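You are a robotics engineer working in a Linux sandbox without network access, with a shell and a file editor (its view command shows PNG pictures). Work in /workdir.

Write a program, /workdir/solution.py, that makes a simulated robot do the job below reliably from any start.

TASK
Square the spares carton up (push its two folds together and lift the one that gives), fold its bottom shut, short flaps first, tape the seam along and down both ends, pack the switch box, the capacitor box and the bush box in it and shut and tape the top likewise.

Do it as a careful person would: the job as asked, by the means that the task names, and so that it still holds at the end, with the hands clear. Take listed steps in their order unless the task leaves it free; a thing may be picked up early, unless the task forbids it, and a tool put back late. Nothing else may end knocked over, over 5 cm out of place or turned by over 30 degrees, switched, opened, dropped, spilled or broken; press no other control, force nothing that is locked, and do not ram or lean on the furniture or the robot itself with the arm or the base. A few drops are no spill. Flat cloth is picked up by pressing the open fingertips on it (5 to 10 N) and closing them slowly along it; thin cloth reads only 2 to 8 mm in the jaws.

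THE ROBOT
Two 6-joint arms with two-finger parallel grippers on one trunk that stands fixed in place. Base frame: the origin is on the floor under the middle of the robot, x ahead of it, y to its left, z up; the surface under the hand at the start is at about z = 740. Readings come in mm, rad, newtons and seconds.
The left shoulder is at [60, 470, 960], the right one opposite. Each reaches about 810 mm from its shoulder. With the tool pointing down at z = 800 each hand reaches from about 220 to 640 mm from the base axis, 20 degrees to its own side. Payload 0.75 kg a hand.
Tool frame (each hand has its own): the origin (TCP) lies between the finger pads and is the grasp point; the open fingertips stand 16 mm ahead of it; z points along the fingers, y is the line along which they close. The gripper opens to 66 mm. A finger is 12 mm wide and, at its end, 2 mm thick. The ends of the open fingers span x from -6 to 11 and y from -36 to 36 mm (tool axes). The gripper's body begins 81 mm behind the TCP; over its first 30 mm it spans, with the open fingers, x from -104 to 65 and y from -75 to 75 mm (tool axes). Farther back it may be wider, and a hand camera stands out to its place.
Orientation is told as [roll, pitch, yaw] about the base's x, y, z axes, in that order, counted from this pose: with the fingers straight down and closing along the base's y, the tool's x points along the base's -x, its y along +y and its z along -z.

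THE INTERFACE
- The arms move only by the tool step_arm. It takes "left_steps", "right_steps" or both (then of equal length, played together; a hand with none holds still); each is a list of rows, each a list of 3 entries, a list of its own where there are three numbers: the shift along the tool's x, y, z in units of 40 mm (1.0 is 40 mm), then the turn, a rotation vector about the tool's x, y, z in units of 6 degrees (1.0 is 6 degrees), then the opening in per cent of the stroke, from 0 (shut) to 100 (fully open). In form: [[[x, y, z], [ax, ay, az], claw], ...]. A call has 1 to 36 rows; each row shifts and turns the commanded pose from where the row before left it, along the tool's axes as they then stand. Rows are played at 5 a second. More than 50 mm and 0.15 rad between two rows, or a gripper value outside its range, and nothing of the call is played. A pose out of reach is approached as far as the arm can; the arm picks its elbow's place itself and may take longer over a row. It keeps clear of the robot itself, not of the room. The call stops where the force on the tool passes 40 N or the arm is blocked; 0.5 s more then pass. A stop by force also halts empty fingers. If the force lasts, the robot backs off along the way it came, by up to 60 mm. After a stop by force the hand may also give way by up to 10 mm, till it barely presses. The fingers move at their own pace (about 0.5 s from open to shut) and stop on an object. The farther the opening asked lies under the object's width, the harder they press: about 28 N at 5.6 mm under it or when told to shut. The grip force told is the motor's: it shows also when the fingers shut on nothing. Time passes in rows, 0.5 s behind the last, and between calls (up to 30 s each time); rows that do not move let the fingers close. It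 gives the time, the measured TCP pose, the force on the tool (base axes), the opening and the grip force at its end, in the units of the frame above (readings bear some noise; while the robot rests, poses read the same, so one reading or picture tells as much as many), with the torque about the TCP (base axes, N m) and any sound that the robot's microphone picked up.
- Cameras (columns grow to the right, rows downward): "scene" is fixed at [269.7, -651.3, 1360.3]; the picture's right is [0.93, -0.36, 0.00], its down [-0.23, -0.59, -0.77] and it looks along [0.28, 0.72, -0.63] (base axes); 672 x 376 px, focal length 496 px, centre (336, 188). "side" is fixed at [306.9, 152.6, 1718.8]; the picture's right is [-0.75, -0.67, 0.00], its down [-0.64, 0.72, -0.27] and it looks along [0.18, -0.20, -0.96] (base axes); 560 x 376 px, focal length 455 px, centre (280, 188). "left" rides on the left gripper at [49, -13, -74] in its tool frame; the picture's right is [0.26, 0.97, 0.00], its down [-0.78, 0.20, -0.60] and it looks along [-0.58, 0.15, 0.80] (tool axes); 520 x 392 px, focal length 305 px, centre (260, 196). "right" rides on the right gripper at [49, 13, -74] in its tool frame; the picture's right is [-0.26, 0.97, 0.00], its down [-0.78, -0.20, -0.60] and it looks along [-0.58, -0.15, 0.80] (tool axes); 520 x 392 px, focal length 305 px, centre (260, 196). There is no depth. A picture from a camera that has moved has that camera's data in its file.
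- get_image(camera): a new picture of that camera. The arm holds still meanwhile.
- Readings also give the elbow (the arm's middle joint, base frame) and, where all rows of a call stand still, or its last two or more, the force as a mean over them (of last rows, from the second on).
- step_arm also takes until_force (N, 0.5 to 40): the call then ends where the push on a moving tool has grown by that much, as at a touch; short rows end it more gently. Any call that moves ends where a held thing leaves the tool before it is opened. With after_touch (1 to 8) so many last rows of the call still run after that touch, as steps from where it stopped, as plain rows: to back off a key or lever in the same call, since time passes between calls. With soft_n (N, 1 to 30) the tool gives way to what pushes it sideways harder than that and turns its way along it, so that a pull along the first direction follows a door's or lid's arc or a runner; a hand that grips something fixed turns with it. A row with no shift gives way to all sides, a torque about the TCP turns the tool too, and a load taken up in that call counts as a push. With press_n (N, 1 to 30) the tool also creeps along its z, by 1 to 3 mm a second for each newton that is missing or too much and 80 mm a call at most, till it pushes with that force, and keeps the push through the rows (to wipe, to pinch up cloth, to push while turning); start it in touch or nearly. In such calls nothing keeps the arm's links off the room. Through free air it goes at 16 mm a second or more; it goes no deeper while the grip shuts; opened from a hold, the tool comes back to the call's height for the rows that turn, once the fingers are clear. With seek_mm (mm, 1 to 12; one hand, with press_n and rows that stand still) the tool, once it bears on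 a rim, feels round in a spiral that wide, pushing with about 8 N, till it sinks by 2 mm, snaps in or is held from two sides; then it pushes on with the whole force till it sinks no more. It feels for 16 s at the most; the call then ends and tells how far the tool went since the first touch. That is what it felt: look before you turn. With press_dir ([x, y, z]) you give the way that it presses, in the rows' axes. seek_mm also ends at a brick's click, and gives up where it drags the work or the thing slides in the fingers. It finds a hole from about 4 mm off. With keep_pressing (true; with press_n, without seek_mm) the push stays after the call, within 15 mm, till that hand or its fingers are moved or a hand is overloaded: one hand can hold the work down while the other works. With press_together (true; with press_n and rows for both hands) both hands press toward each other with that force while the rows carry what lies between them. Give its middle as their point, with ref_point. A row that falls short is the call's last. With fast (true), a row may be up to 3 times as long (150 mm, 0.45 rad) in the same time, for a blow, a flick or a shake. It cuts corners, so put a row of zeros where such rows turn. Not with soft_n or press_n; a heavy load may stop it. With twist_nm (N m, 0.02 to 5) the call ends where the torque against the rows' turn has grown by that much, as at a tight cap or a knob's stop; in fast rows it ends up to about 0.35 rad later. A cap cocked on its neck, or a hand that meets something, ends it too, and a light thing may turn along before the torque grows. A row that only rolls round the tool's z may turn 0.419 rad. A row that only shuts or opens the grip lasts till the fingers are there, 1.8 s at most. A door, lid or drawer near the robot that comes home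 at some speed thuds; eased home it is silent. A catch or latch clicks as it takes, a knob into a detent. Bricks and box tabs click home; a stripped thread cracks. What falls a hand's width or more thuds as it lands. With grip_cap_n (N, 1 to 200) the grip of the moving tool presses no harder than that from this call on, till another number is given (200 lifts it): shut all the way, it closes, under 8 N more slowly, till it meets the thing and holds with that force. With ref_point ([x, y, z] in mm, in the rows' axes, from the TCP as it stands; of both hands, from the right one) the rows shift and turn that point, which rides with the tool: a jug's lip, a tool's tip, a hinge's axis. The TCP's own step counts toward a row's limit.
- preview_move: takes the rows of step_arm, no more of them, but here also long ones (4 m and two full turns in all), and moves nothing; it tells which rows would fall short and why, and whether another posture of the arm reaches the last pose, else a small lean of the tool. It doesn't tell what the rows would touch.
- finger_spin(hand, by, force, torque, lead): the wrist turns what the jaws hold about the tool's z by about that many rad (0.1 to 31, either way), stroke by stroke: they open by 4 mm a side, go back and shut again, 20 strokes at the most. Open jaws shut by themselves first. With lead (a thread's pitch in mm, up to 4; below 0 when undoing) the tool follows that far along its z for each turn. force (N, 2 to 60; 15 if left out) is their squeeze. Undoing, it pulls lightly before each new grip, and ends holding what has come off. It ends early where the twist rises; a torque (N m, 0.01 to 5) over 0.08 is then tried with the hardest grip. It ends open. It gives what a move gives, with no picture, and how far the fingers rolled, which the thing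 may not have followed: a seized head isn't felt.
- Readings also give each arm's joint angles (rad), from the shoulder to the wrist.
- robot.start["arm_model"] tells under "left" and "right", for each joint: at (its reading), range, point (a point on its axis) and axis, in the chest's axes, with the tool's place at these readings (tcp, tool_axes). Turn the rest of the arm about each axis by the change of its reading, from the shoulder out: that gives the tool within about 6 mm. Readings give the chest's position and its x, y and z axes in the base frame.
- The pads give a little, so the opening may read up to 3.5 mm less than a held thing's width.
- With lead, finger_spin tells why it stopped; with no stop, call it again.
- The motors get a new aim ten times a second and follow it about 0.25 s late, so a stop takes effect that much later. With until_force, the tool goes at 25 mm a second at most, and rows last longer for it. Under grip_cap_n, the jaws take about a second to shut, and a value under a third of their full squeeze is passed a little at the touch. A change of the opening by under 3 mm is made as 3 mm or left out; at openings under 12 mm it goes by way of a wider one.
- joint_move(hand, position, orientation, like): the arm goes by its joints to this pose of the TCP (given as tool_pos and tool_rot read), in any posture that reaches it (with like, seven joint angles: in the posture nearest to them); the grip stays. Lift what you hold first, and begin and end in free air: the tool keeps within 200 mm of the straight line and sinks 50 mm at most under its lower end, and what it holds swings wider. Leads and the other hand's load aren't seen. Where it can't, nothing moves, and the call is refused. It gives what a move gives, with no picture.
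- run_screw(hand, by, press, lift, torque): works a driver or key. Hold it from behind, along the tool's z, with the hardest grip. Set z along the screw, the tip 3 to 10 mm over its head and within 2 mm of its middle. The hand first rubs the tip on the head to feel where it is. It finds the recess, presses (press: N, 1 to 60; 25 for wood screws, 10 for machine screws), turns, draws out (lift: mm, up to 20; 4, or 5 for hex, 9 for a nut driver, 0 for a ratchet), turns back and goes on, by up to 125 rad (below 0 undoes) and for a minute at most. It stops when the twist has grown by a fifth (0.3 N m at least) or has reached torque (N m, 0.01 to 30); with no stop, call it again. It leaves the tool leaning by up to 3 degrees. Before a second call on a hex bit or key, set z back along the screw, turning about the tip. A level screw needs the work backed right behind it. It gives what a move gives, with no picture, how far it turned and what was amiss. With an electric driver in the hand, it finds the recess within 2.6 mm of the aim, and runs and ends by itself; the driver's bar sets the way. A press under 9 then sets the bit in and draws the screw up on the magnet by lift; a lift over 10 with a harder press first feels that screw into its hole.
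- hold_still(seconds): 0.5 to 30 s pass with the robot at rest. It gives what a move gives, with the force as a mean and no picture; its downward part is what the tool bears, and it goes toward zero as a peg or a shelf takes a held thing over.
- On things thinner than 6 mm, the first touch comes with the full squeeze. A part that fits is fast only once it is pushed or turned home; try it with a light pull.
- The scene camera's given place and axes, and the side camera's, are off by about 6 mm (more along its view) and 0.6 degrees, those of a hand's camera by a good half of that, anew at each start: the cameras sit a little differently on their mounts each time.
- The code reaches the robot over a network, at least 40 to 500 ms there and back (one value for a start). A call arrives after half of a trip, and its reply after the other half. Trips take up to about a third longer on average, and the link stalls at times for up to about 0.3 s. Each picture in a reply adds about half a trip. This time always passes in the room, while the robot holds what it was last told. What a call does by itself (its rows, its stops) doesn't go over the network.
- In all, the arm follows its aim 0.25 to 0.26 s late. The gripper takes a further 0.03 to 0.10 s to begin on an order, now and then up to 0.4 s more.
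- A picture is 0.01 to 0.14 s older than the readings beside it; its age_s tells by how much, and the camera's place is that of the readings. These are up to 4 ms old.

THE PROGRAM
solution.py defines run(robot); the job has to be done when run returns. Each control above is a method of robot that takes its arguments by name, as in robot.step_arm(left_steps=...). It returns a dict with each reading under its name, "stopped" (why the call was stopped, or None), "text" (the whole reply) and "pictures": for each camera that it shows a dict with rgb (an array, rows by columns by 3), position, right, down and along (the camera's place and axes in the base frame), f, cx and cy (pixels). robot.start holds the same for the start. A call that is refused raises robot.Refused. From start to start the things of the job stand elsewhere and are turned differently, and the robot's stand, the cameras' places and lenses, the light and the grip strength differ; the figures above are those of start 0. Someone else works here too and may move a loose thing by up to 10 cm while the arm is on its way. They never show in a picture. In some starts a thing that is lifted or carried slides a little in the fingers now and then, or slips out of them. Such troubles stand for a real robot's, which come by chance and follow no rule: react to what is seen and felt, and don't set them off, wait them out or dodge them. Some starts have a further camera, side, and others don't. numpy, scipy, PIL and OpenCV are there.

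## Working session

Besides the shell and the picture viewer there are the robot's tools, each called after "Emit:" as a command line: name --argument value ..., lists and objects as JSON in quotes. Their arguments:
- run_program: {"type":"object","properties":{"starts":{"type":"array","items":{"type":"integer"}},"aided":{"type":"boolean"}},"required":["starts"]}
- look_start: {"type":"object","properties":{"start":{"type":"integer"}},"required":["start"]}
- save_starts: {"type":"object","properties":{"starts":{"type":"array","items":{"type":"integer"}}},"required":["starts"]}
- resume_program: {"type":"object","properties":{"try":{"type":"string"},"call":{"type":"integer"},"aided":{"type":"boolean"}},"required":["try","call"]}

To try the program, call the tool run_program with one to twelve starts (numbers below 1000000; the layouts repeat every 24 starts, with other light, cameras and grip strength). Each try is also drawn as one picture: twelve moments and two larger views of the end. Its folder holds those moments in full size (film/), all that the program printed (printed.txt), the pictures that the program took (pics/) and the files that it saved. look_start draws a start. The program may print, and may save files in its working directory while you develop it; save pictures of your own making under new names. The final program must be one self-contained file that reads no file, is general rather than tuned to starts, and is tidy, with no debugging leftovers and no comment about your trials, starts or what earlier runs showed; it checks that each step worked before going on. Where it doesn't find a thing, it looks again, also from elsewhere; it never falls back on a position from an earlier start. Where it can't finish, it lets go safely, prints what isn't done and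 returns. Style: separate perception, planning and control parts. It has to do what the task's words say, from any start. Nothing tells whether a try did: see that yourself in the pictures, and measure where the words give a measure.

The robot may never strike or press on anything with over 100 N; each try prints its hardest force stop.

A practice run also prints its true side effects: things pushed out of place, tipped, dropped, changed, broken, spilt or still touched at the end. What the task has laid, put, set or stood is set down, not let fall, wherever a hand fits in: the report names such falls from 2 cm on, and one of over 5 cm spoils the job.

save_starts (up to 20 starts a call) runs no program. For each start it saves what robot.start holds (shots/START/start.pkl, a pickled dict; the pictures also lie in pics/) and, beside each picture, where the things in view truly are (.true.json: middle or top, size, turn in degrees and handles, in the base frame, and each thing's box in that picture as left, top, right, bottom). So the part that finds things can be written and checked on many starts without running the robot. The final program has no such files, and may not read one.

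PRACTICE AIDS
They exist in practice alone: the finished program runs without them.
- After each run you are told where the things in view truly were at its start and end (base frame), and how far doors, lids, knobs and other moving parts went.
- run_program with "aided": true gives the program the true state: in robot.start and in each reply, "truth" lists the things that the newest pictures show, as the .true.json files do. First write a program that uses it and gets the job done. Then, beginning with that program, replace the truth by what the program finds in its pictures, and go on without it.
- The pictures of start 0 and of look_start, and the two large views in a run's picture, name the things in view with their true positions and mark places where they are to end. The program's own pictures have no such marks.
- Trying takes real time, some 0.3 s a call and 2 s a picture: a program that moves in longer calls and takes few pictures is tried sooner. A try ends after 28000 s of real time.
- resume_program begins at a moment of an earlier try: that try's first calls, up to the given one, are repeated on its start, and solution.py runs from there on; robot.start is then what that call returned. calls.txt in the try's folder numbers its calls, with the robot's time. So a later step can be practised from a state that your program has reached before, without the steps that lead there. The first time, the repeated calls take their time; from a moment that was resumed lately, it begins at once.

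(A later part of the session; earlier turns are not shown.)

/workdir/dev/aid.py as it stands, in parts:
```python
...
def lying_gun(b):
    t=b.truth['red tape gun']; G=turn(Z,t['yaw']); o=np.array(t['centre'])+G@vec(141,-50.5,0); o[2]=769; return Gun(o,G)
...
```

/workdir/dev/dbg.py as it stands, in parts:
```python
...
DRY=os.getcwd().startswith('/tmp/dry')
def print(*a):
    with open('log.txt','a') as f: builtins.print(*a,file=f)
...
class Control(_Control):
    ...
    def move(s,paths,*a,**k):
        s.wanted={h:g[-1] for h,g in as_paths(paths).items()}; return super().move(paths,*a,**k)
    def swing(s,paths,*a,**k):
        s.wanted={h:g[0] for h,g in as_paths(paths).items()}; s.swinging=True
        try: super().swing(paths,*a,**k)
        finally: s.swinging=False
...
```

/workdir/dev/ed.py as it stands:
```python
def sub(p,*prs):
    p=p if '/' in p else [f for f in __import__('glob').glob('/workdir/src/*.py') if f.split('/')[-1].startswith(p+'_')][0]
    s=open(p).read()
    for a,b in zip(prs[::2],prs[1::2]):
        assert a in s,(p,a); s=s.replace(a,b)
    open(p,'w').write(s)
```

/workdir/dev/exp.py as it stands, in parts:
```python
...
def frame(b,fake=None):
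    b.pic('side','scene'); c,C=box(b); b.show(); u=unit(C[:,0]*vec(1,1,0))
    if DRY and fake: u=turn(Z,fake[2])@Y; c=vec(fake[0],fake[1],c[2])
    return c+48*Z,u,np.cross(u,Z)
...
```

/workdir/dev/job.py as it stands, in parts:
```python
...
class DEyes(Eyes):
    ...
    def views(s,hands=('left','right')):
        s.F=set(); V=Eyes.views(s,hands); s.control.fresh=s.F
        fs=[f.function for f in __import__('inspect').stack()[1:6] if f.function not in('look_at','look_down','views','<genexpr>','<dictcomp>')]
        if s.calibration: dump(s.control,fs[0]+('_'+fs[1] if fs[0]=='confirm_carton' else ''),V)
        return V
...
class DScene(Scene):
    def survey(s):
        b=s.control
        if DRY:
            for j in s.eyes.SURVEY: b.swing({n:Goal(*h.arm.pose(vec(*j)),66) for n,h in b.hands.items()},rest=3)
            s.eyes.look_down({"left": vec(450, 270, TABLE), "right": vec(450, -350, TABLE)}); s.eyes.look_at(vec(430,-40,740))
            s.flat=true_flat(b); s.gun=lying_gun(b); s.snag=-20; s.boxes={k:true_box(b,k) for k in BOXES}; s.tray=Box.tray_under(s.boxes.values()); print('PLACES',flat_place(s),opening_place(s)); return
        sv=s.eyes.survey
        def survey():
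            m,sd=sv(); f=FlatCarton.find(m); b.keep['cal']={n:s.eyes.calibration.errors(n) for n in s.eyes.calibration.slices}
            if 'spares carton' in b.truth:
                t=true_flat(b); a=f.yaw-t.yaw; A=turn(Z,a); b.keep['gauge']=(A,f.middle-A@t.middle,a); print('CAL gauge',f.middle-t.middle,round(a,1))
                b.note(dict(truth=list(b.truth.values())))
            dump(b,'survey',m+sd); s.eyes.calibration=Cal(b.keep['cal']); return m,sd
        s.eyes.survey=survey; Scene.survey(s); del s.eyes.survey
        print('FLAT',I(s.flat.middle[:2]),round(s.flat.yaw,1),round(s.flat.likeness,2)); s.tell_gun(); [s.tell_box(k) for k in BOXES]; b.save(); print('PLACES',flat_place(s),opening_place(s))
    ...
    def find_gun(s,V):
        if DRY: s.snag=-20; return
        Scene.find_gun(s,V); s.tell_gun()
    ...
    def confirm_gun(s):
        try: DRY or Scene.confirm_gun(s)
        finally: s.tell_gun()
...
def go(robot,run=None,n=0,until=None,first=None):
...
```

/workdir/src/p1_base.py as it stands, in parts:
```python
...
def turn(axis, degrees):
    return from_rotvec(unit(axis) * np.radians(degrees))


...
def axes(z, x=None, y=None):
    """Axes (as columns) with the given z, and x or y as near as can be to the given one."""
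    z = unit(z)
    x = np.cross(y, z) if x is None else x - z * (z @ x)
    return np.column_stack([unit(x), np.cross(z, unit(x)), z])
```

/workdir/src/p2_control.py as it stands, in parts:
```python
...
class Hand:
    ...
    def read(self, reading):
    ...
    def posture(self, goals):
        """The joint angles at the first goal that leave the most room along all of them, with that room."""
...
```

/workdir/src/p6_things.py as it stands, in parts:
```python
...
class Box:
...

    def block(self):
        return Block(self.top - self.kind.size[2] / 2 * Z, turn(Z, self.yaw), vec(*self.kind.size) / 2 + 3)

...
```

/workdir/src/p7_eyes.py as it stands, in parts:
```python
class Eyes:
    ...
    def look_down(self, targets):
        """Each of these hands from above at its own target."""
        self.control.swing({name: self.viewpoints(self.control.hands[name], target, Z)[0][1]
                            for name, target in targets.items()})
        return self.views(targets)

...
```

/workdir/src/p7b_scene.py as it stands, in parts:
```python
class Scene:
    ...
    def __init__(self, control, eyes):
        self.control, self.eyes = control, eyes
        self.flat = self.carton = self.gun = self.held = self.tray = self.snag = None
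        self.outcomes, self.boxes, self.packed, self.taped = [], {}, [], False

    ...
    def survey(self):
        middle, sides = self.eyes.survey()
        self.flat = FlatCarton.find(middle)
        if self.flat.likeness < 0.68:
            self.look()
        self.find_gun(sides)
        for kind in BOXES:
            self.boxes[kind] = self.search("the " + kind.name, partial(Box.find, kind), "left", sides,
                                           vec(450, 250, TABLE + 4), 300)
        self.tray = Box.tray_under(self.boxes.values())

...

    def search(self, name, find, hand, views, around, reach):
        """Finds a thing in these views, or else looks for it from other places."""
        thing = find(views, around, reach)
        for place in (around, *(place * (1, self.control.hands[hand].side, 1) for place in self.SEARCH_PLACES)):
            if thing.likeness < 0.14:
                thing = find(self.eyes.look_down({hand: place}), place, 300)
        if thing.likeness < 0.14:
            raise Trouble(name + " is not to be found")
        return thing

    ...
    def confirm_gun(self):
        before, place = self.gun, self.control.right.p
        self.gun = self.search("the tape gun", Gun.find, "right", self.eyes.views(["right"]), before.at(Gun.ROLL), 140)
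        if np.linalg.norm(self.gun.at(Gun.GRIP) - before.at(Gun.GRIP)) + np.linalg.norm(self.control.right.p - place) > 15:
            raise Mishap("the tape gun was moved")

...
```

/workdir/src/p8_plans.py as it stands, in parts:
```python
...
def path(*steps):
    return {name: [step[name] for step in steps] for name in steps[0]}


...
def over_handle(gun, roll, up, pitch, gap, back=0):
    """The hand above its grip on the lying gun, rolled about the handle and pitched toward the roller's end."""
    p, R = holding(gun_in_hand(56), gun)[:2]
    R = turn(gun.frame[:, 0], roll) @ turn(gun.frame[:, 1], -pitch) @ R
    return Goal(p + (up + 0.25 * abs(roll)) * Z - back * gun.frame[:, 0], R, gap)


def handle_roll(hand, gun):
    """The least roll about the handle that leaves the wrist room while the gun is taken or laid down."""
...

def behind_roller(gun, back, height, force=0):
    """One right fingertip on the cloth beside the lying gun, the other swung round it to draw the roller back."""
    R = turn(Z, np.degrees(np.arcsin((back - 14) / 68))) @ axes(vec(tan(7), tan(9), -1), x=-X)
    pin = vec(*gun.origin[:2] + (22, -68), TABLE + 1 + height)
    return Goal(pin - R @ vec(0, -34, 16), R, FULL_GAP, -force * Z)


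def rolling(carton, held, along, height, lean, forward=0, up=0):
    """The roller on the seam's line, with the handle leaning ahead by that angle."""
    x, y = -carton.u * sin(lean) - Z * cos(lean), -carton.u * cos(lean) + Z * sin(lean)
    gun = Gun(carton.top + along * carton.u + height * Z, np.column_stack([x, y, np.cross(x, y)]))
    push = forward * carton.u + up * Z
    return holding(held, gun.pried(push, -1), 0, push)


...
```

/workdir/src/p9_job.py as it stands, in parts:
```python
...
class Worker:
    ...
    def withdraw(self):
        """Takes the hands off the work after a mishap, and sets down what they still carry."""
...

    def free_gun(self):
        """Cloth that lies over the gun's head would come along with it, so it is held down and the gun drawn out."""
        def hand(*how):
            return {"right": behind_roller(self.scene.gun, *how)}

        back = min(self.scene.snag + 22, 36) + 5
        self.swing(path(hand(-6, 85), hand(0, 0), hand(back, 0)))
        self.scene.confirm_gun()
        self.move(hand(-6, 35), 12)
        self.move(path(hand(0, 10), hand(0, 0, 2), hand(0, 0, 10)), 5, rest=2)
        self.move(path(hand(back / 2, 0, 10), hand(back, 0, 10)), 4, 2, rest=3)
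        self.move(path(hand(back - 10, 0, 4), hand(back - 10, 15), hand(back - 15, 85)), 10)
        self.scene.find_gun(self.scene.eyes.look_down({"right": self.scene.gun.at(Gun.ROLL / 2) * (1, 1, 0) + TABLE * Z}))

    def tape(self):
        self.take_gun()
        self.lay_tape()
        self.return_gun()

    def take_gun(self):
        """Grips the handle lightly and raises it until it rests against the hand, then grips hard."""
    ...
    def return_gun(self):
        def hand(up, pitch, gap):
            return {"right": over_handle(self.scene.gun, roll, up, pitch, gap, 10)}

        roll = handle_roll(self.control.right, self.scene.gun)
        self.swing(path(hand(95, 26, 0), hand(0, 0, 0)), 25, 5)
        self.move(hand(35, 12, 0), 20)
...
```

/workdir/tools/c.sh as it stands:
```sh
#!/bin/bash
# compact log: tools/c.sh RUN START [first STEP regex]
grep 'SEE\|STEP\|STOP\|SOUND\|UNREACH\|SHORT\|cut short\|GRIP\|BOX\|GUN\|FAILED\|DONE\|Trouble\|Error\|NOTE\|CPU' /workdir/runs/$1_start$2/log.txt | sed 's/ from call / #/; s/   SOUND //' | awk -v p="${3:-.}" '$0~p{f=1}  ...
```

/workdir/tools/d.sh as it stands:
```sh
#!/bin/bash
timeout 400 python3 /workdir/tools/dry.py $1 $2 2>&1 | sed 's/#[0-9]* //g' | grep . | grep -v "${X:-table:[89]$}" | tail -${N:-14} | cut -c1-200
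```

```bash
cd /workdir/dev
python3 - <<'E'
from ed import sub
import re
s=open('/workdir/src/p8_plans.py').read()
i=s.index('def behind_roller'); j=s.index('def rolling')
s=s[:i]+'''def behind_roller(gun, lean, gap, height, force=0, back=0):
    """One right fingertip on the cloth ahead of the lying gun; as the jaws open, the other pushes the roller away."""
    ahead = turn(Z, -26) @ gun.frame[:, 0]
    R = axes(-Z - ahead * tan(lean), y=ahead)
    pin = vec(*gun.origin[:2], TABLE + 1 + height) + (35 - 0.5 * lean - back) * ahead
    return Goal(pin - R @ vec(0, gap / 2 + 1, 16), R, gap, -force * Z)


def lean_behind_roller(hand, gun):
    """The more the hand leans, the better its pushing finger clears the cloth."""
    return next((lean for lean in (14, 11, 8, 5) if hand.posture([behind_roller(gun, lean, 6, 0)] * 2)[0] > 0.07), 2)


'''+s[j:]
open('/workdir/src/p8_plans.py','w').write(s)
s=open('/workdir/src/p9_job.py').read()
i=s.index('    def free_gun'); j=s.index('    def tape(')
s=s[:i]+'''    def free_gun(self):
        """Cloth that is caught under the roller would come along, so it is held down and the gun pushed out of it."""
        def hand(*how):
            return {"right": behind_roller(self.scene.gun, lean, *how)}

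        lean = lean_behind_roller(self.control.right, self.scene.gun)
        self.swing(path(hand(FULL_GAP, 130, 0, 85), hand(6, 0), hand(FULL_GAP, 0)))
        self.scene.confirm_gun()
        self.move(path(hand(6, 70), hand(6, 25)), 14)
        self.move(path(hand(6, 10), hand(6, 0, 2), hand(6, 0, 15)), 5, rest=2)
        gaps = np.arange(13, min(self.scene.snag + 56, FULL_GAP), 3.3)
        self.move(path(*[hand(gap, 0, 15) for gap in np.repeat(gaps, 2)]), rest=5)
        self.move(path(hand(gaps[-4], 0, 6), hand(gaps[-4], 15), hand(gaps[-4], 80)), 10)
        self.scene.look_for_gun()

'''+s[j:]
open('/workdir/src/p9_job.py','w').write(s)
sub('p9','''            return {"right": over_handle(self.scene.gun, roll, up, pitch, gap, 10)}

        roll = handle_roll(self.control.right, self.scene.gun)
''','''            return {"right": over_handle(self.scene.gun, roll, up, pitch, gap)}

        self.scene.gun = self.scene.gun_place
        roll = handle_roll(self.control.right, self.scene.gun)
''')
sub('p7b','self.flat = self.carton = self.gun = self.held = self.tray = self.snag = None','self.flat = self.carton = self.gun = self.gun_place = self.held = self.tray = self.snag = None',
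'''        self.find_gun(sides)
''','''        self.find_gun(sides)
        self.gun_place = self.gun.drawn_back()
''',
'''    def search(self''','''    def look_for_gun(self):
        self.find_gun(self.eyes.look_down({"right": vec(*self.gun.at(Gun.ROLL)[:2], TABLE)}))

    def search(self''',
'''        if np.linalg.norm(self.gun.at(Gun.GRIP) - before.at(Gun.GRIP)) + np.linalg.norm(self.control.right.p - place) > 15:
''','''        moved = np.linalg.norm(self.gun.at(Gun.GRIP) - before.at(Gun.GRIP))
        if moved > 25:
            self.gun_place = self.gun.drawn_back()
        if moved + np.linalg.norm(self.control.right.p - place) > 15:
''')
sub('p6','''    def block(self):
        return Block(self.at(vec(-141''','''    def drawn_back(self):
        """Its place a little farther from whatever lies ahead of it."""
        return Gun(self.at(-18 * X), self.frame)

    def block(self):
        return Block(self.at(vec(-141''')
sub('/workdir/dev/job.py','s.gun=lying_gun(b); s.snag=-20','s.gun=lying_gun(b); s.gun_place=s.gun.drawn_back(); s.snag=-20')
E
cat > ../solution.py <<'E'
import sys; sys.path.insert(0,'/workdir/dev')
from job import *
def first(b,S,W):
    if DRY: S.snag=12
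    for _ in range(4):
        if S.snag>-7:
            print('NOTE lean',lean_behind_roller(b.right,S.gun))
            try: W.free_gun()
            except Mishap as m: print('cut short',m); W.withdraw()
            if DRY and _<2: S.gun=Gun(S.gun.origin+vec(-32,10,0),S.gun.frame); S.snag=3
    W.take_gun(); S.eyes.views(['right']); W.return_gun(); S.look_for_gun()
    raise Enough
def run(robot):
    go(robot,first=first)
E
cd ..; X='xxxx' N=60 timeout 300 tools/d.sh 22 0 | cut -c1-200 | tail -32
```

```text
   UNREACH 20 right [640 -439 757] [0 0 0] 0.0 room 0.09 [0.  1.1 0.7 0.  1.3 2.1]
Q 49 r.gun|table:-6 r.d405|platform:1
Q 50 r.d405|platform:1
FAILED Traceback (most recent call last):
  File "/workdir/dev/job.py", line 90, in go
  File "/workdir/solution.py", line 11, in first
  File "/workdir/src/p9_job.py", line 278, in take_gun
    raise Mishap("the handle is not square in the jaws")
dbg.Mishap: the handle is not square in the jaws
took 142
```

```bash
cd /workdir/dev; python3 - <<'E'
from ed import sub
sub('p8','''    return Goal(p + (up + 0.25 * abs(roll)) * Z - back * gun.frame[:, 0], R, gap)''',
'''    return Goal(p + (up + 0.25 * abs(roll)) * Z - back * np.clip((p[0] - 355) / 25, 0, 1) * gun.frame[:, 0], R, gap)''')
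E
cd ..; X='xxxx' N=60 timeout 300 tools/d.sh 22 0 | cut -c1-200 | grep '^Q\|UNR'
```

```text
   UNREACH 20 right [640 -439 757] [0 0 0] 0.0 room 0.09 [0.  1.1 0.7 0.  1.3 2.1]
Q 49 r.gun|table:-6
```

Emit:
run_program --starts '[21,22,23,4,46]' --aided true

```text
start 21: the program ran to its end; ended at 173 s after 77 calls; force stops 0; side effects: none; picture: runs/077_start21/film.png
truly, at the start (base frame, mm): spares carton middle [452.0, 30.0, 742.0], turned -90.0 degrees; switch box middle [537.0, 285.0, 762.0], turned -87.0 degrees; spares carton inside top [410.0, 30.0, 818.0], turned -90.0 degrees; capacitor box middle [367.0, 285.0, 761.0], turned -93.0 degrees; bush box middle [452.0, 285.0, 759.0], turned -90.0 degrees; spares carton front bottom flap middle [366.0, 30.0, 742.0], turned to 0.0 degrees (shut 90.0, open 0.0); spares carton left bottom flap middle [370.0, 65.0, 748.0], turned to 0.0 degrees (shut 90.0, open 0.0); spares carton back bottom flap middle [366.0, -120.0, 751.0], turned to 0.0 degrees (shut 90.0, open 0.0); spares carton left wall middle [452.0, 65.0, 748.0], turned to 2.0 degrees (shut 90.0, open 0.0); spares carton back wall middle [452.0, -120.0, 751.0], turned to 178.0 degrees (shut 90.0, open 0.0); spares tray middle [452.0, 285.0, 746.0], turned -90.0 degrees; spares carton left top flap middle [535.0, 65.0, 748.0], turned to 0.0 degrees (shut 90.0, open 0.0); spares carton front top flap middle [539.0, 30.0, 742.0], turned to 0.0 degrees (shut 90.0, open 0.0); spares carton back top flap middle [539.0, -120.0, 751.0], turned to 0.0 degrees (shut 90.0, open 0.0); leaflet middle [742.0, -45.0, 873.0], turned -90.0 degrees
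truly, at the end (base frame, mm): spares carton middle [452.0, 30.0, 742.0], turned -90.0 degrees; switch box middle [537.0, 285.0, 762.0], turned -87.0 degrees; spares carton inside top [410.0, 30.0, 818.0], turned -90.0 degrees; capacitor box middle [367.0, 285.0, 761.0], turned -93.0 degrees; bush box middle [452.0, 285.0, 759.0], turned -90.0 degrees; red tape gun middle [455.0, -366.0, 771.0], turned -2.0 degrees; spares tray middle [452.0, 285.0, 746.0], turned -90.0 degrees; spares carton left bottom flap middle [370.0, 65.0, 748.0], turned to 0.0 degrees (shut 90.0, open 0.0); spares carton left wall middle [452.0, 65.0, 748.0], turned to 2.0 degrees (shut 90.0, open 0.0); spares carton front bottom flap middle [366.0, 30.0, 742.0], turned to 0.0 degrees (shut 90.0, open 0.0); spares carton left top flap middle [535.0, 65.0, 748.0], turned to 0.0 degrees (shut 90.0, open 0.0); spares carton front top flap middle [539.0, 30.0, 742.0], turned to 0.0 degrees (shut 90.0, open 0.0); spares carton right wall middle [453.0, -155.0, 744.0], turned to 2.0 degrees (shut 90.0, open 0.0); spares carton right top flap middle [535.0, -155.0, 744.0], turned to -0.0 degrees (shut 90.0, open 0.0); spares carton back wall middle [452.0, -120.0, 751.0], turned to 178.0 degrees (shut 90.0, open 0.0); spares carton back bottom flap middle [366.0, -120.0, 751.0], turned to 0.0 degrees (shut 90.0, open 0.0)
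truly, parts that move: spares carton front bottom flap turns from 90 (shut) to 0 (open) degrees: 0 at the start, 0 to 0 on the way, 0 at the end; spares carton left bottom flap turns from 90 (shut) to 0 (open) degrees: 0 at the start, 0 to 0 on the way, 0 at the end; spares carton back bottom flap turns from 90 (shut) to 0 (open) degrees: 0 at the start, 0 to 0 on the way, 0 at the end; spares carton left wall turns from 90 (shut) to 0 (open) degrees: 2 at the start, 2 to 2 on the way, 2 at the end; spares carton back wall turns from 90 (shut) to 0 (open) degrees: 178 at the start, 178 to 178 on the way, 178 at the end; spares carton left top flap turns from 90 (shut) to 0 (open) degrees: 0 at the start, 0 to 0 on the way, 0 at the end; spares carton front top flap turns from 90 (shut) to 0 (open) degrees: 0 at the start, 0 to 0 on the way, 0 at the end; spares carton back top flap turns from 90 (shut) to 0 (open) degrees: 0 at the start, 0 to 0 on the way, 0 at the end

start 22: the program ran to its end; ended at 182 s after 77 calls; force stops 0; side effects: none; picture: runs/077_start22/film.png
truly, at the start (base frame, mm): spares carton middle [452.0, 30.0, 742.0], turned -90.0 degrees; switch box middle [537.0, 285.0, 762.0], turned -87.0 degrees; spares carton inside top [410.0, 30.0, 818.0], turned -90.0 degrees; capacitor box middle [367.0, 285.0, 761.0], turned -93.0 degrees; bush box middle [452.0, 285.0, 759.0], turned -90.0 degrees; spares tray middle [452.0, 285.0, 746.0], turned -90.0 degrees; spares carton back bottom flap middle [366.0, -120.0, 751.0], turned to 0.0 degrees (shut 90.0, open 0.0); spares carton front bottom flap middle [366.0, 30.0, 742.0], turned to 0.0 degrees (shut 90.0, open 0.0); spares carton left bottom flap middle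 [370.0, 65.0, 748.0], turned to 0.0 degrees (shut 90.0, open 0.0); spares carton back wall middle [452.0, -120.0, 751.0], turned to 178.0 degrees (shut 90.0, open 0.0); spares carton left wall middle [452.0, 65.0, 748.0], turned to 2.0 degrees (shut 90.0, open 0.0); spares carton back top flap middle [539.0, -120.0, 751.0], turned to 0.0 degrees (shut 90.0, open 0.0); spares carton front top flap middle [539.0, 30.0, 742.0], turned to 0.0 degrees (shut 90.0, open 0.0); spares carton left top flap middle [535.0, 65.0, 748.0], turned to 0.0 degrees (shut 90.0, open 0.0); leaflet middle [742.0, -45.0, 873.0], turned -90.0 degrees; red tape gun middle [472.0, -375.0, 769.0], turned 0.0 degrees
truly, at the end (base frame, mm): spares carton middle [452.0, 30.0, 742.0], turned -90.0 degrees; switch box middle [537.0, 285.0, 762.0], turned -87.0 degrees; spares carton inside top [410.0, 30.0, 818.0], turned -90.0 degrees; capacitor box middle [367.0, 285.0, 761.0], turned -93.0 degrees; bush box middle [452.0, 285.0, 759.0], turned -90.0 degrees; red tape gun middle [456.0, -371.0, 771.0], turned 1.0 degrees; spares carton left bottom flap middle [370.0, 65.0, 748.0], turned to 0.0 degrees (shut 90.0, open 0.0); spares carton front bottom flap middle [366.0, 30.0, 742.0], turned to 0.0 degrees (shut 90.0, open 0.0); spares carton back bottom flap middle [366.0, -120.0, 751.0], turned to 0.0 degrees (shut 90.0, open 0.0); spares carton left wall middle [452.0, 65.0, 748.0], turned to 2.0 degrees (shut 90.0, open 0.0); spares carton right wall middle [453.0, -155.0, 744.0], turned to 2.0 degrees (shut 90.0, open 0.0); spares carton right bottom flap middle [370.0, -155.0, 744.0], turned to -0.0 degrees (shut 90.0, open 0.0); spares carton right top flap middle [535.0, -155.0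, 744.0], turned to -0.0 degrees (shut 90.0, open 0.0); spares carton back wall middle [452.0, -120.0, 751.0], turned to 178.0 degrees (shut 90.0, open 0.0); spares tray middle [452.0, 285.0, 746.0], turned -90.0 degrees; spares carton back top flap middle [539.0, -120.0, 751.0], turned to 0.0 degrees (shut 90.0, open 0.0)
truly, parts that move: spares carton back bottom flap turns from 90 (shut) to 0 (open) degrees: 0 at the start, 0 to 0 on the way, 0 at the end; spares carton front bottom flap turns from 90 (shut) to 0 (open) degrees: 0 at the start, 0 to 0 on the way, 0 at the end; spares carton left bottom flap turns from 90 (shut) to 0 (open) degrees: 0 at the start, 0 to 0 on the way, 0 at the end; spares carton back wall turns from 90 (shut) to 0 (open) degrees: 178 at the start, 178 to 178 on the way, 178 at the end; spares carton left wall turns from 90 (shut) to 0 (open) degrees: 2 at the start, 2 to 2 on the way, 2 at the end; spares carton back top flap turns from 90 (shut) to 0 (open) degrees: 0 at the start, 0 to 0 on the way, 0 at the end; spares carton front top flap turns from 90 (shut) to 0 (open) degrees: 0 at the start, 0 to 0 on the way, 0 at the end; spares carton left top flap turns from 90 (shut) to 0 (open) degrees: 0 at the start, 0 to 0 on the way, 0 at the end

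start 23: the program ran to its end; ended at 139 s after 65 calls; force stops 0; side effects: none; picture: runs/077_start23/film.png
truly, at the start (base frame, mm): spares carton middle [452.0, 30.0, 742.0], turned -90.0 degrees; switch box middle [537.0, 285.0, 762.0], turned -87.0 degrees; spares carton inside top [410.0, 30.0, 818.0], turned -90.0 degrees; capacitor box middle [367.0, 285.0, 761.0], turned -93.0 degrees; bush box middle [452.0, 285.0, 759.0], turned -90.0 degrees; spares carton back bottom flap middle [366.0, -120.0, 751.0], turned to 0.0 degrees (shut 90.0, open 0.0); spares carton right bottom flap middle [370.0, -155.0, 744.0], turned to -0.0 degrees (shut 90.0, open 0.0); spares carton back wall middle [452.0, -120.0, 751.0], turned to 178.0 degrees (shut 90.0, open 0.0); spares carton front bottom flap middle [366.0, 30.0, 742.0], turned to 0.0 degrees (shut 90.0, open 0.0); spares carton right wall middle [453.0, -155.0, 744.0], turned to 2.0 degrees (shut 90.0, open 0.0); spares carton left bottom flap middle [370.0, 65.0, 748.0], turned to 0.0 degrees (shut 90.0, open 0.0); spares carton left wall middle [452.0, 65.0, 748.0], turned to 2.0 degrees (shut 90.0, open 0.0); spares carton back top flap middle [539.0, -120.0, 751.0], turned to 0.0 degrees (shut 90.0, open 0.0); spares carton right top flap middle [535.0, -155.0, 744.0], turned to -0.0 degrees (shut 90.0, open 0.0); spares tray middle [452.0, 285.0, 746.0], turned -90.0 degrees; spares carton front top flap middle [539.0, 30.0, 742.0], turned to 0.0 degrees (shut 90.0, open 0.0)
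truly, at the end (base frame, mm): switch box middle [537.0, 285.0, 762.0], turned -87.0 degrees; spares carton inside top [410.0, 30.0, 818.0], turned -90.0 degrees; capacitor box middle [367.0, 285.0, 761.0], turned -93.0 degrees; bush box middle [452.0, 285.0, 759.0], turned -90.0 degrees; red tape gun middle [463.0, -370.0, 771.0], turned 0.0 degrees; spares carton left wall middle [452.0, 65.0, 748.0], turned to 2.0 degrees (shut 90.0, open 0.0); spares carton left top flap middle [535.0, 65.0, 748.0], turned to 0.0 degrees (shut 90.0, open 0.0); spares carton front top flap middle [539.0, 30.0, 742.0], turned to 0.0 degrees (shut 90.0, open 0.0); spares carton left bottom flap middle [370.0, 65.0, 748.0], turned to 0.0 degrees (shut 90.0, open 0.0); spares carton front bottom flap middle [366.0, 30.0, 742.0], turned to 0.0 degrees (shut 90.0, open 0.0); spares tray middle [452.0, 285.0, 746.0], turned -90.0 degrees; spares carton back wall middle [452.0, -120.0, 751.0], turned to 178.0 degrees (shut 90.0, open 0.0); spares carton back top flap middle [539.0, -120.0, 751.0], turned to 0.0 degrees (shut 90.0, open 0.0); leaflet middle [742.0, -45.0, 873.0], turned -90.0 degrees; spares carton back bottom flap middle [366.0, -120.0, 751.0], turned to 0.0 degrees (shut 90.0, open 0.0); blue work shorts middle [812.0, -488.0, 744.0], its own corners (two of the hem, then the upper outer ends) [[576.0, -313.0, 742.0], [571.0, -323.0, 748.0], [1050.0, -428.0, 751.0], [1053.0, -426.0, 744.0]], the middle of its top edge [1055.0, -625.0, 743.0], 52% lying open
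truly, parts that move: spares carton back bottom flap turns from 90 (shut) to 0 (open) degrees: 0 at the start, 0 to 0 on the way, 0 at the end; spares carton right bottom flap turns from 90 (shut) to 0 (open) degrees: -0 at the start, -0 to -0 on the way, -0 at the end; spares carton back wall turns from 90 (shut) to 0 (open) degrees: 178 at the start, 178 to 178 on the way, 178 at the end; spares carton front bottom flap turns from 90 (shut) to 0 (open) degrees: 0 at the start, 0 to 0 on the way, 0 at the end; spares carton right wall turns from 90 (shut) to 0 (open) degrees: 2 at the start, 2 to 2 on the way, 2 at the end; spares carton left bottom flap turns from 90 (shut) to 0 (open) degrees: 0 at the start, 0 to 0 on the way, 0 at the end; spares carton left wall turns from 90 (shut) to 0 (open) degrees: 2 at the start, 2 to 2 on the way, 2 at the end; spares carton back top flap turns from 90 (shut) to 0 (open) degrees: 0 at the start, 0 to 0 on the way, 0 at the end

start 4: the program ran to its end; ended at 149 s after 65 calls; force stops 0; side effects: none; picture: runs/077_start4/film.png
truly, at the start (base frame, mm): switch box middle [514.0, 303.0, 762.0], turned -65.0 degrees; spares carton inside top [399.0, 8.0, 818.0], turned -72.0 degrees; capacitor box middle [357.0, 240.0, 761.0], turned -72.0 degrees; bush box middle [435.0, 272.0, 759.0], turned -68.0 degrees; spares carton left bottom flap middle [350.0, 29.0, 748.0], turned to 0.0 degrees (shut 90.0, open 0.0); spares carton front bottom flap middle [357.0, -5.0, 742.0], turned to 0.0 degrees (shut 90.0, open 0.0); spares tray middle [435.0, 272.0, 746.0], turned -68.0 degrees; spares carton back bottom flap middle [403.0, -148.0, 751.0], turned to 0.0 degrees (shut 90.0, open 0.0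); spares carton left wall middle [429.0, 54.0, 748.0], turned to 2.0 degrees (shut 90.0, open 0.0); spares carton right bottom flap middle [418.0, -180.0, 744.0], turned to -0.0 degrees (shut 90.0, open 0.0); spares carton back wall middle [485.0, -122.0, 751.0], turned to 178.0 degrees (shut 90.0, open 0.0); spares carton right wall middle [496.0, -155.0, 744.0], turned to 2.0 degrees (shut 90.0, open 0.0); spares carton left top flap middle [507.0, 80.0, 748.0], turned to 0.0 degrees (shut 90.0, open 0.0); spares carton front top flap middle [522.0, 47.0, 742.0], turned to 0.0 degrees (shut 90.0, open 0.0); spares carton back top flap middle [568.0, -95.0, 751.0], turned to 0.0 degrees (shut 90.0, open 0.0)
truly, at the end (base frame, mm): spares carton middle [439.0, 21.0, 742.0], turned -72.0 degrees; switch box middle [514.0, 303.0, 762.0], turned -65.0 degrees; spares carton inside top [399.0, 8.0, 818.0], turned -72.0 degrees; capacitor box middle [357.0, 240.0, 761.0], turned -72.0 degrees; bush box middle [435.0, 272.0, 759.0], turned -68.0 degrees; red tape gun middle [454.0, -359.0, 771.0], turned 2.0 degrees; spares tray middle [435.0, 272.0, 746.0], turned -68.0 degrees; spares carton left wall middle [429.0, 54.0, 748.0], turned to 2.0 degrees (shut 90.0, open 0.0); spares carton left top flap middle [507.0, 80.0, 748.0], turned to 0.0 degrees (shut 90.0, open 0.0); spares carton left bottom flap middle [350.0, 29.0, 748.0], turned to 0.0 degrees (shut 90.0, open 0.0); spares carton front top flap middle [522.0, 47.0, 742.0], turned to 0.0 degrees (shut 90.0, open 0.0); spares carton front bottom flap middle [357.0, -5.0, 742.0], turned to 0.0 degrees (shut 90.0, open 0.0); spares carton back bottom flap middle [403.0, -148.0, 751.0], turned to 0.0 degrees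 (shut 90.0, open 0.0); spares carton right wall middle [496.0, -155.0, 744.0], turned to 2.0 degrees (shut 90.0, open 0.0); spares carton back wall middle [485.0, -122.0, 751.0], turned to 178.0 degrees (shut 90.0, open 0.0); spares carton right top flap middle [575.0, -130.0, 744.0], turned to -0.0 degrees (shut 90.0, open 0.0)
truly, parts that move: spares carton left bottom flap turns from 90 (shut) to 0 (open) degrees: 0 at the start, 0 to 0 on the way, 0 at the end; spares carton front bottom flap turns from 90 (shut) to 0 (open) degrees: 0 at the start, 0 to 0 on the way, 0 at the end; spares carton back bottom flap turns from 90 (shut) to 0 (open) degrees: 0 at the start, 0 to 0 on the way, 0 at the end; spares carton left wall turns from 90 (shut) to 0 (open) degrees: 2 at the start, 2 to 2 on the way, 2 at the end; spares carton right bottom flap turns from 90 (shut) to 0 (open) degrees: -0 at the start, -0 to -0 on the way, -0 at the end; spares carton back wall turns from 90 (shut) to 0 (open) degrees: 178 at the start, 178 to 178 on the way, 178 at the end; spares carton right wall turns from 90 (shut) to 0 (open) degrees: 2 at the start, 2 to 2 on the way, 2 at the end; spares carton left top flap turns from 90 (shut) to 0 (open) degrees: 0 at the start, 0 to 0 on the way, 0 at the end

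start 46: the program ran to its end; ended at 173 s after 77 calls; force stops 0; side effects: none; picture: runs/077_start46/film.png
truly, at the start (base frame, mm): spares carton middle [452.0, 30.0, 742.0], turned -90.0 degrees; switch box middle [537.0, 285.0, 762.0], turned -87.0 degrees; spares carton inside top [410.0, 30.0, 818.0], turned -90.0 degrees; capacitor box middle [367.0, 285.0, 761.0], turned -93.0 degrees; bush box middle [452.0, 285.0, 759.0], turned -90.0 degrees; spares carton back bottom flap middle [366.0, -120.0, 751.0], turned to 0.0 degrees (shut 90.0, open 0.0); spares tray middle [452.0, 285.0, 746.0], turned -90.0 degrees; spares carton back wall middle [452.0, -120.0, 751.0], turned to 178.0 degrees (shut 90.0, open 0.0); spares carton front bottom flap middle [366.0, 30.0, 742.0], turned to 0.0 degrees (shut 90.0, open 0.0); spares carton left bottom flap middle [370.0, 65.0, 748.0], turned to 0.0 degrees (shut 90.0, open 0.0); spares carton left wall middle [452.0, 65.0, 748.0], turned to 2.0 degrees (shut 90.0, open 0.0); spares carton back top flap middle [539.0, -120.0, 751.0], turned to 0.0 degrees (shut 90.0, open 0.0); spares carton front top flap middle [539.0, 30.0, 742.0], turned to 0.0 degrees (shut 90.0, open 0.0); spares carton left top flap middle [535.0, 65.0, 748.0], turned to 0.0 degrees (shut 90.0, open 0.0); red tape gun middle [472.0, -375.0, 769.0], turned 0.0 degrees; leaflet middle [742.0, -45.0, 873.0], turned -90.0 degrees
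truly, at the end (base frame, mm): switch box middle [537.0, 285.0, 762.0], turned -87.0 degrees; spares carton inside top [410.0, 30.0, 818.0], turned -90.0 degrees; capacitor box middle [367.0, 285.0, 761.0], turned -93.0 degrees; bush box middle [452.0, 285.0, 759.0], turned -90.0 degrees; red tape gun middle [454.0, -367.0, 771.0], turned 1.0 degrees; spares carton left wall middle [452.0, 65.0, 748.0], turned to 2.0 degrees (shut 90.0, open 0.0); spares carton left top flap middle [535.0, 65.0, 748.0], turned to 0.0 degrees (shut 90.0, open 0.0); spares carton front top flap middle [539.0, 30.0, 742.0], turned to 0.0 degrees (shut 90.0, open 0.0); spares carton left bottom flap middle [370.0, 65.0, 748.0], turned to 0.0 degrees (shut 90.0, open 0.0); spares carton front bottom flap middle [366.0, 30.0, 742.0], turned to 0.0 degrees (shut 90.0, open 0.0); spares tray middle [452.0, 285.0, 746.0], turned -90.0 degrees; spares carton back wall middle [452.0, -120.0, 751.0], turned to 178.0 degrees (shut 90.0, open 0.0); spares carton back top flap middle [539.0, -120.0, 751.0], turned to 0.0 degrees (shut 90.0, open 0.0); leaflet middle [742.0, -45.0, 873.0], turned -90.0 degrees; spares carton back bottom flap middle [366.0, -120.0, 751.0], turned to 0.0 degrees (shut 90.0, open 0.0); spares carton right wall middle [453.0, -155.0, 744.0], turned to 2.0 degrees (shut 90.0, open 0.0)
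truly, parts that move: spares carton back bottom flap turns from 90 (shut) to 0 (open) degrees: 0 at the start, 0 to 0 on the way, 0 at the end; spares carton back wall turns from 90 (shut) to 0 (open) degrees: 178 at the start, 178 to 178 on the way, 178 at the end; spares carton front bottom flap turns from 90 (shut) to 0 (open) degrees: 0 at the start, 0 to 0 on the way, 0 at the end; spares carton left bottom flap turns from 90 (shut) to 0 (open) degrees: 0 at the start, 0 to 0 on the way, 0 at the end; spares carton left wall turns from 90 (shut) to 0 (open) degrees: 2 at the start, 2 to 2 on the way, 2 at the end; spares carton back top flap turns from 90 (shut) to 0 (open) degrees: 0 at the start, 0 to 0 on the way, 0 at the end; spares carton front top flap turns from 90 (shut) to 0 (open) degrees: 0 at the start, 0 to 0 on the way, 0 at the end; spares carton left top flap turns from 90 (shut) to 0 (open) degrees: 0 at the start, 0 to 0 on the way, 0 at the end
```

```bash
cd /workdir; for s in 21 22 23 4 46; do echo == $s; tools/c.sh 077 $s | grep -v BOX | cut -c1-60 | tr '\n' '|'; echo; done
cat > solution.py <<'E'
import sys; sys.path.insert(0,'/workdir/dev')
from job import *
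def run(robot):
    go(robot)
E
X='table:[89]$\|flap[23]$\|gun.table\|r.gun.wall\|r.gun.flap' N=12 timeout 500 tools/d.sh 6 0
```

```text
== 21
      2 GUN [608 -433] -3.4 0.19 snag 10 err [-4 -5]|NOTE lean 2|GUN [612 -428] -1.3 0.24 snag 10 err [0 -1]|GUN [568 -423] -4.7 0.23 snag -1 err [-1 -3]|NOTE lean 14|GUN [570 -420] -3.9 0.18 snag -1 err [0 -1]|GUN [538 -401] -2.9 0.23 snag -32 err [-2 -4]|GUN [539 -395] -1.3 0.21 snag -32 err [0 2]|GUN [594 -422] -2.4 0.24 snag 25 err [1 1]|CPU 54 MB 276|
== 22
      2 GUN [607 -434] -0.6 0.31 snag 13 err [-2 -1]|NOTE lean 2|GUN [608 -434] -1.1 0.35 snag 13 err [-1 -1]|GUN [568 -417] -1.5 0.32 snag 2 err [-3 -3]|NOTE lean 14|GUN [569 -416] -1.4 0.3 snag 2 err [-1 -2]|GUN [538 -397] 0.0 0.31 snag -18 err [-2 -2]|GUN [539 -396] 0.5 0.27 snag -18 err [-1 -1]|   STOPPED stopped in row 3 (right hand): the held thing lef|GUN [593 -427] 0.6 0.24 snag 34 err [-1 -1]|CPU 49 MB 275|
== 23
      2 GUN [603 -435] -0.6 0.34 snag 10 err [0 0]|NOTE lean 5|GUN [603 -434] -0.8 0.32 snag 10 err [0 1]|GUN [558 -417] -0.1 0.33 snag -7 err [0 -1]|GUN [557 -416] -0.1 0.34 snag -7 err [-2 0]|   STOPPED stopped in row 3 (right hand): the held thing lef|GUN [594 -429] -0.5 0.27 snag 28 err [0 1]|CPU 48 MB 273|
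== 4
      2 GUN [608 -414] 0.9 0.3 snag 7 err [0 0]|NOTE lean 2|GUN [607 -415] 0.4 0.35 snag 7 err [-2 -1]|GUN [566 -396] 1.7 0.36 snag -11 err [0 2]|GUN [565 -398] 1.1 0.34 snag -11 err [-1 0]|GUN [596 -402] 3.3 0.3 snag 20 err [2 3]|CPU 38 MB 274|
== 46
      2 GUN [606 -433] -0.6 0.27 snag 14 err [-2 0]|NOTE lean 2|GUN [608 -433] -0.7 0.31 snag 14 err [0 0]|GUN [565 -416] -1.8 0.28 snag 4 err [-1 -1]|NOTE lean 14|GUN [566 -414] -1.6 0.29 snag 4 err [0 1]|GUN [531 -395] -0.6 0.29 snag -18 err [-1 0]|GUN [531 -394] -0.4 0.29 snag -18 err [0 1]|GUN [589 -423] 0.1 0.24 snag 37 err [-2 -1]|CPU 57 MB 277|
Q 216 l.cam|flap3:2 l.d405|flap2:4 l.cam|wall3:7
Q 217 l.cam|flap3:2 l.d405|flap2:4 l.cam|wall3:7
STEP pack the bush box from call 223 t513
Q 229 l.d405|flap2:-1 l.cam|flap3:2 l.cam|wall3:6
Q 230 l.d405|flap2:-1 l.cam|flap3:2 l.cam|wall3:6
STEP fold the short flaps from call 236 t543
STEP fold the long flaps from call 247 t574
STEP turn the carton for taping from call 258 t608
STEP tape the seam from call 268 t627
Q 276 l.finger|flap2:-1 l.finger|flap3:-1
Q 288 l.rail|r.gun:25
took 735
```

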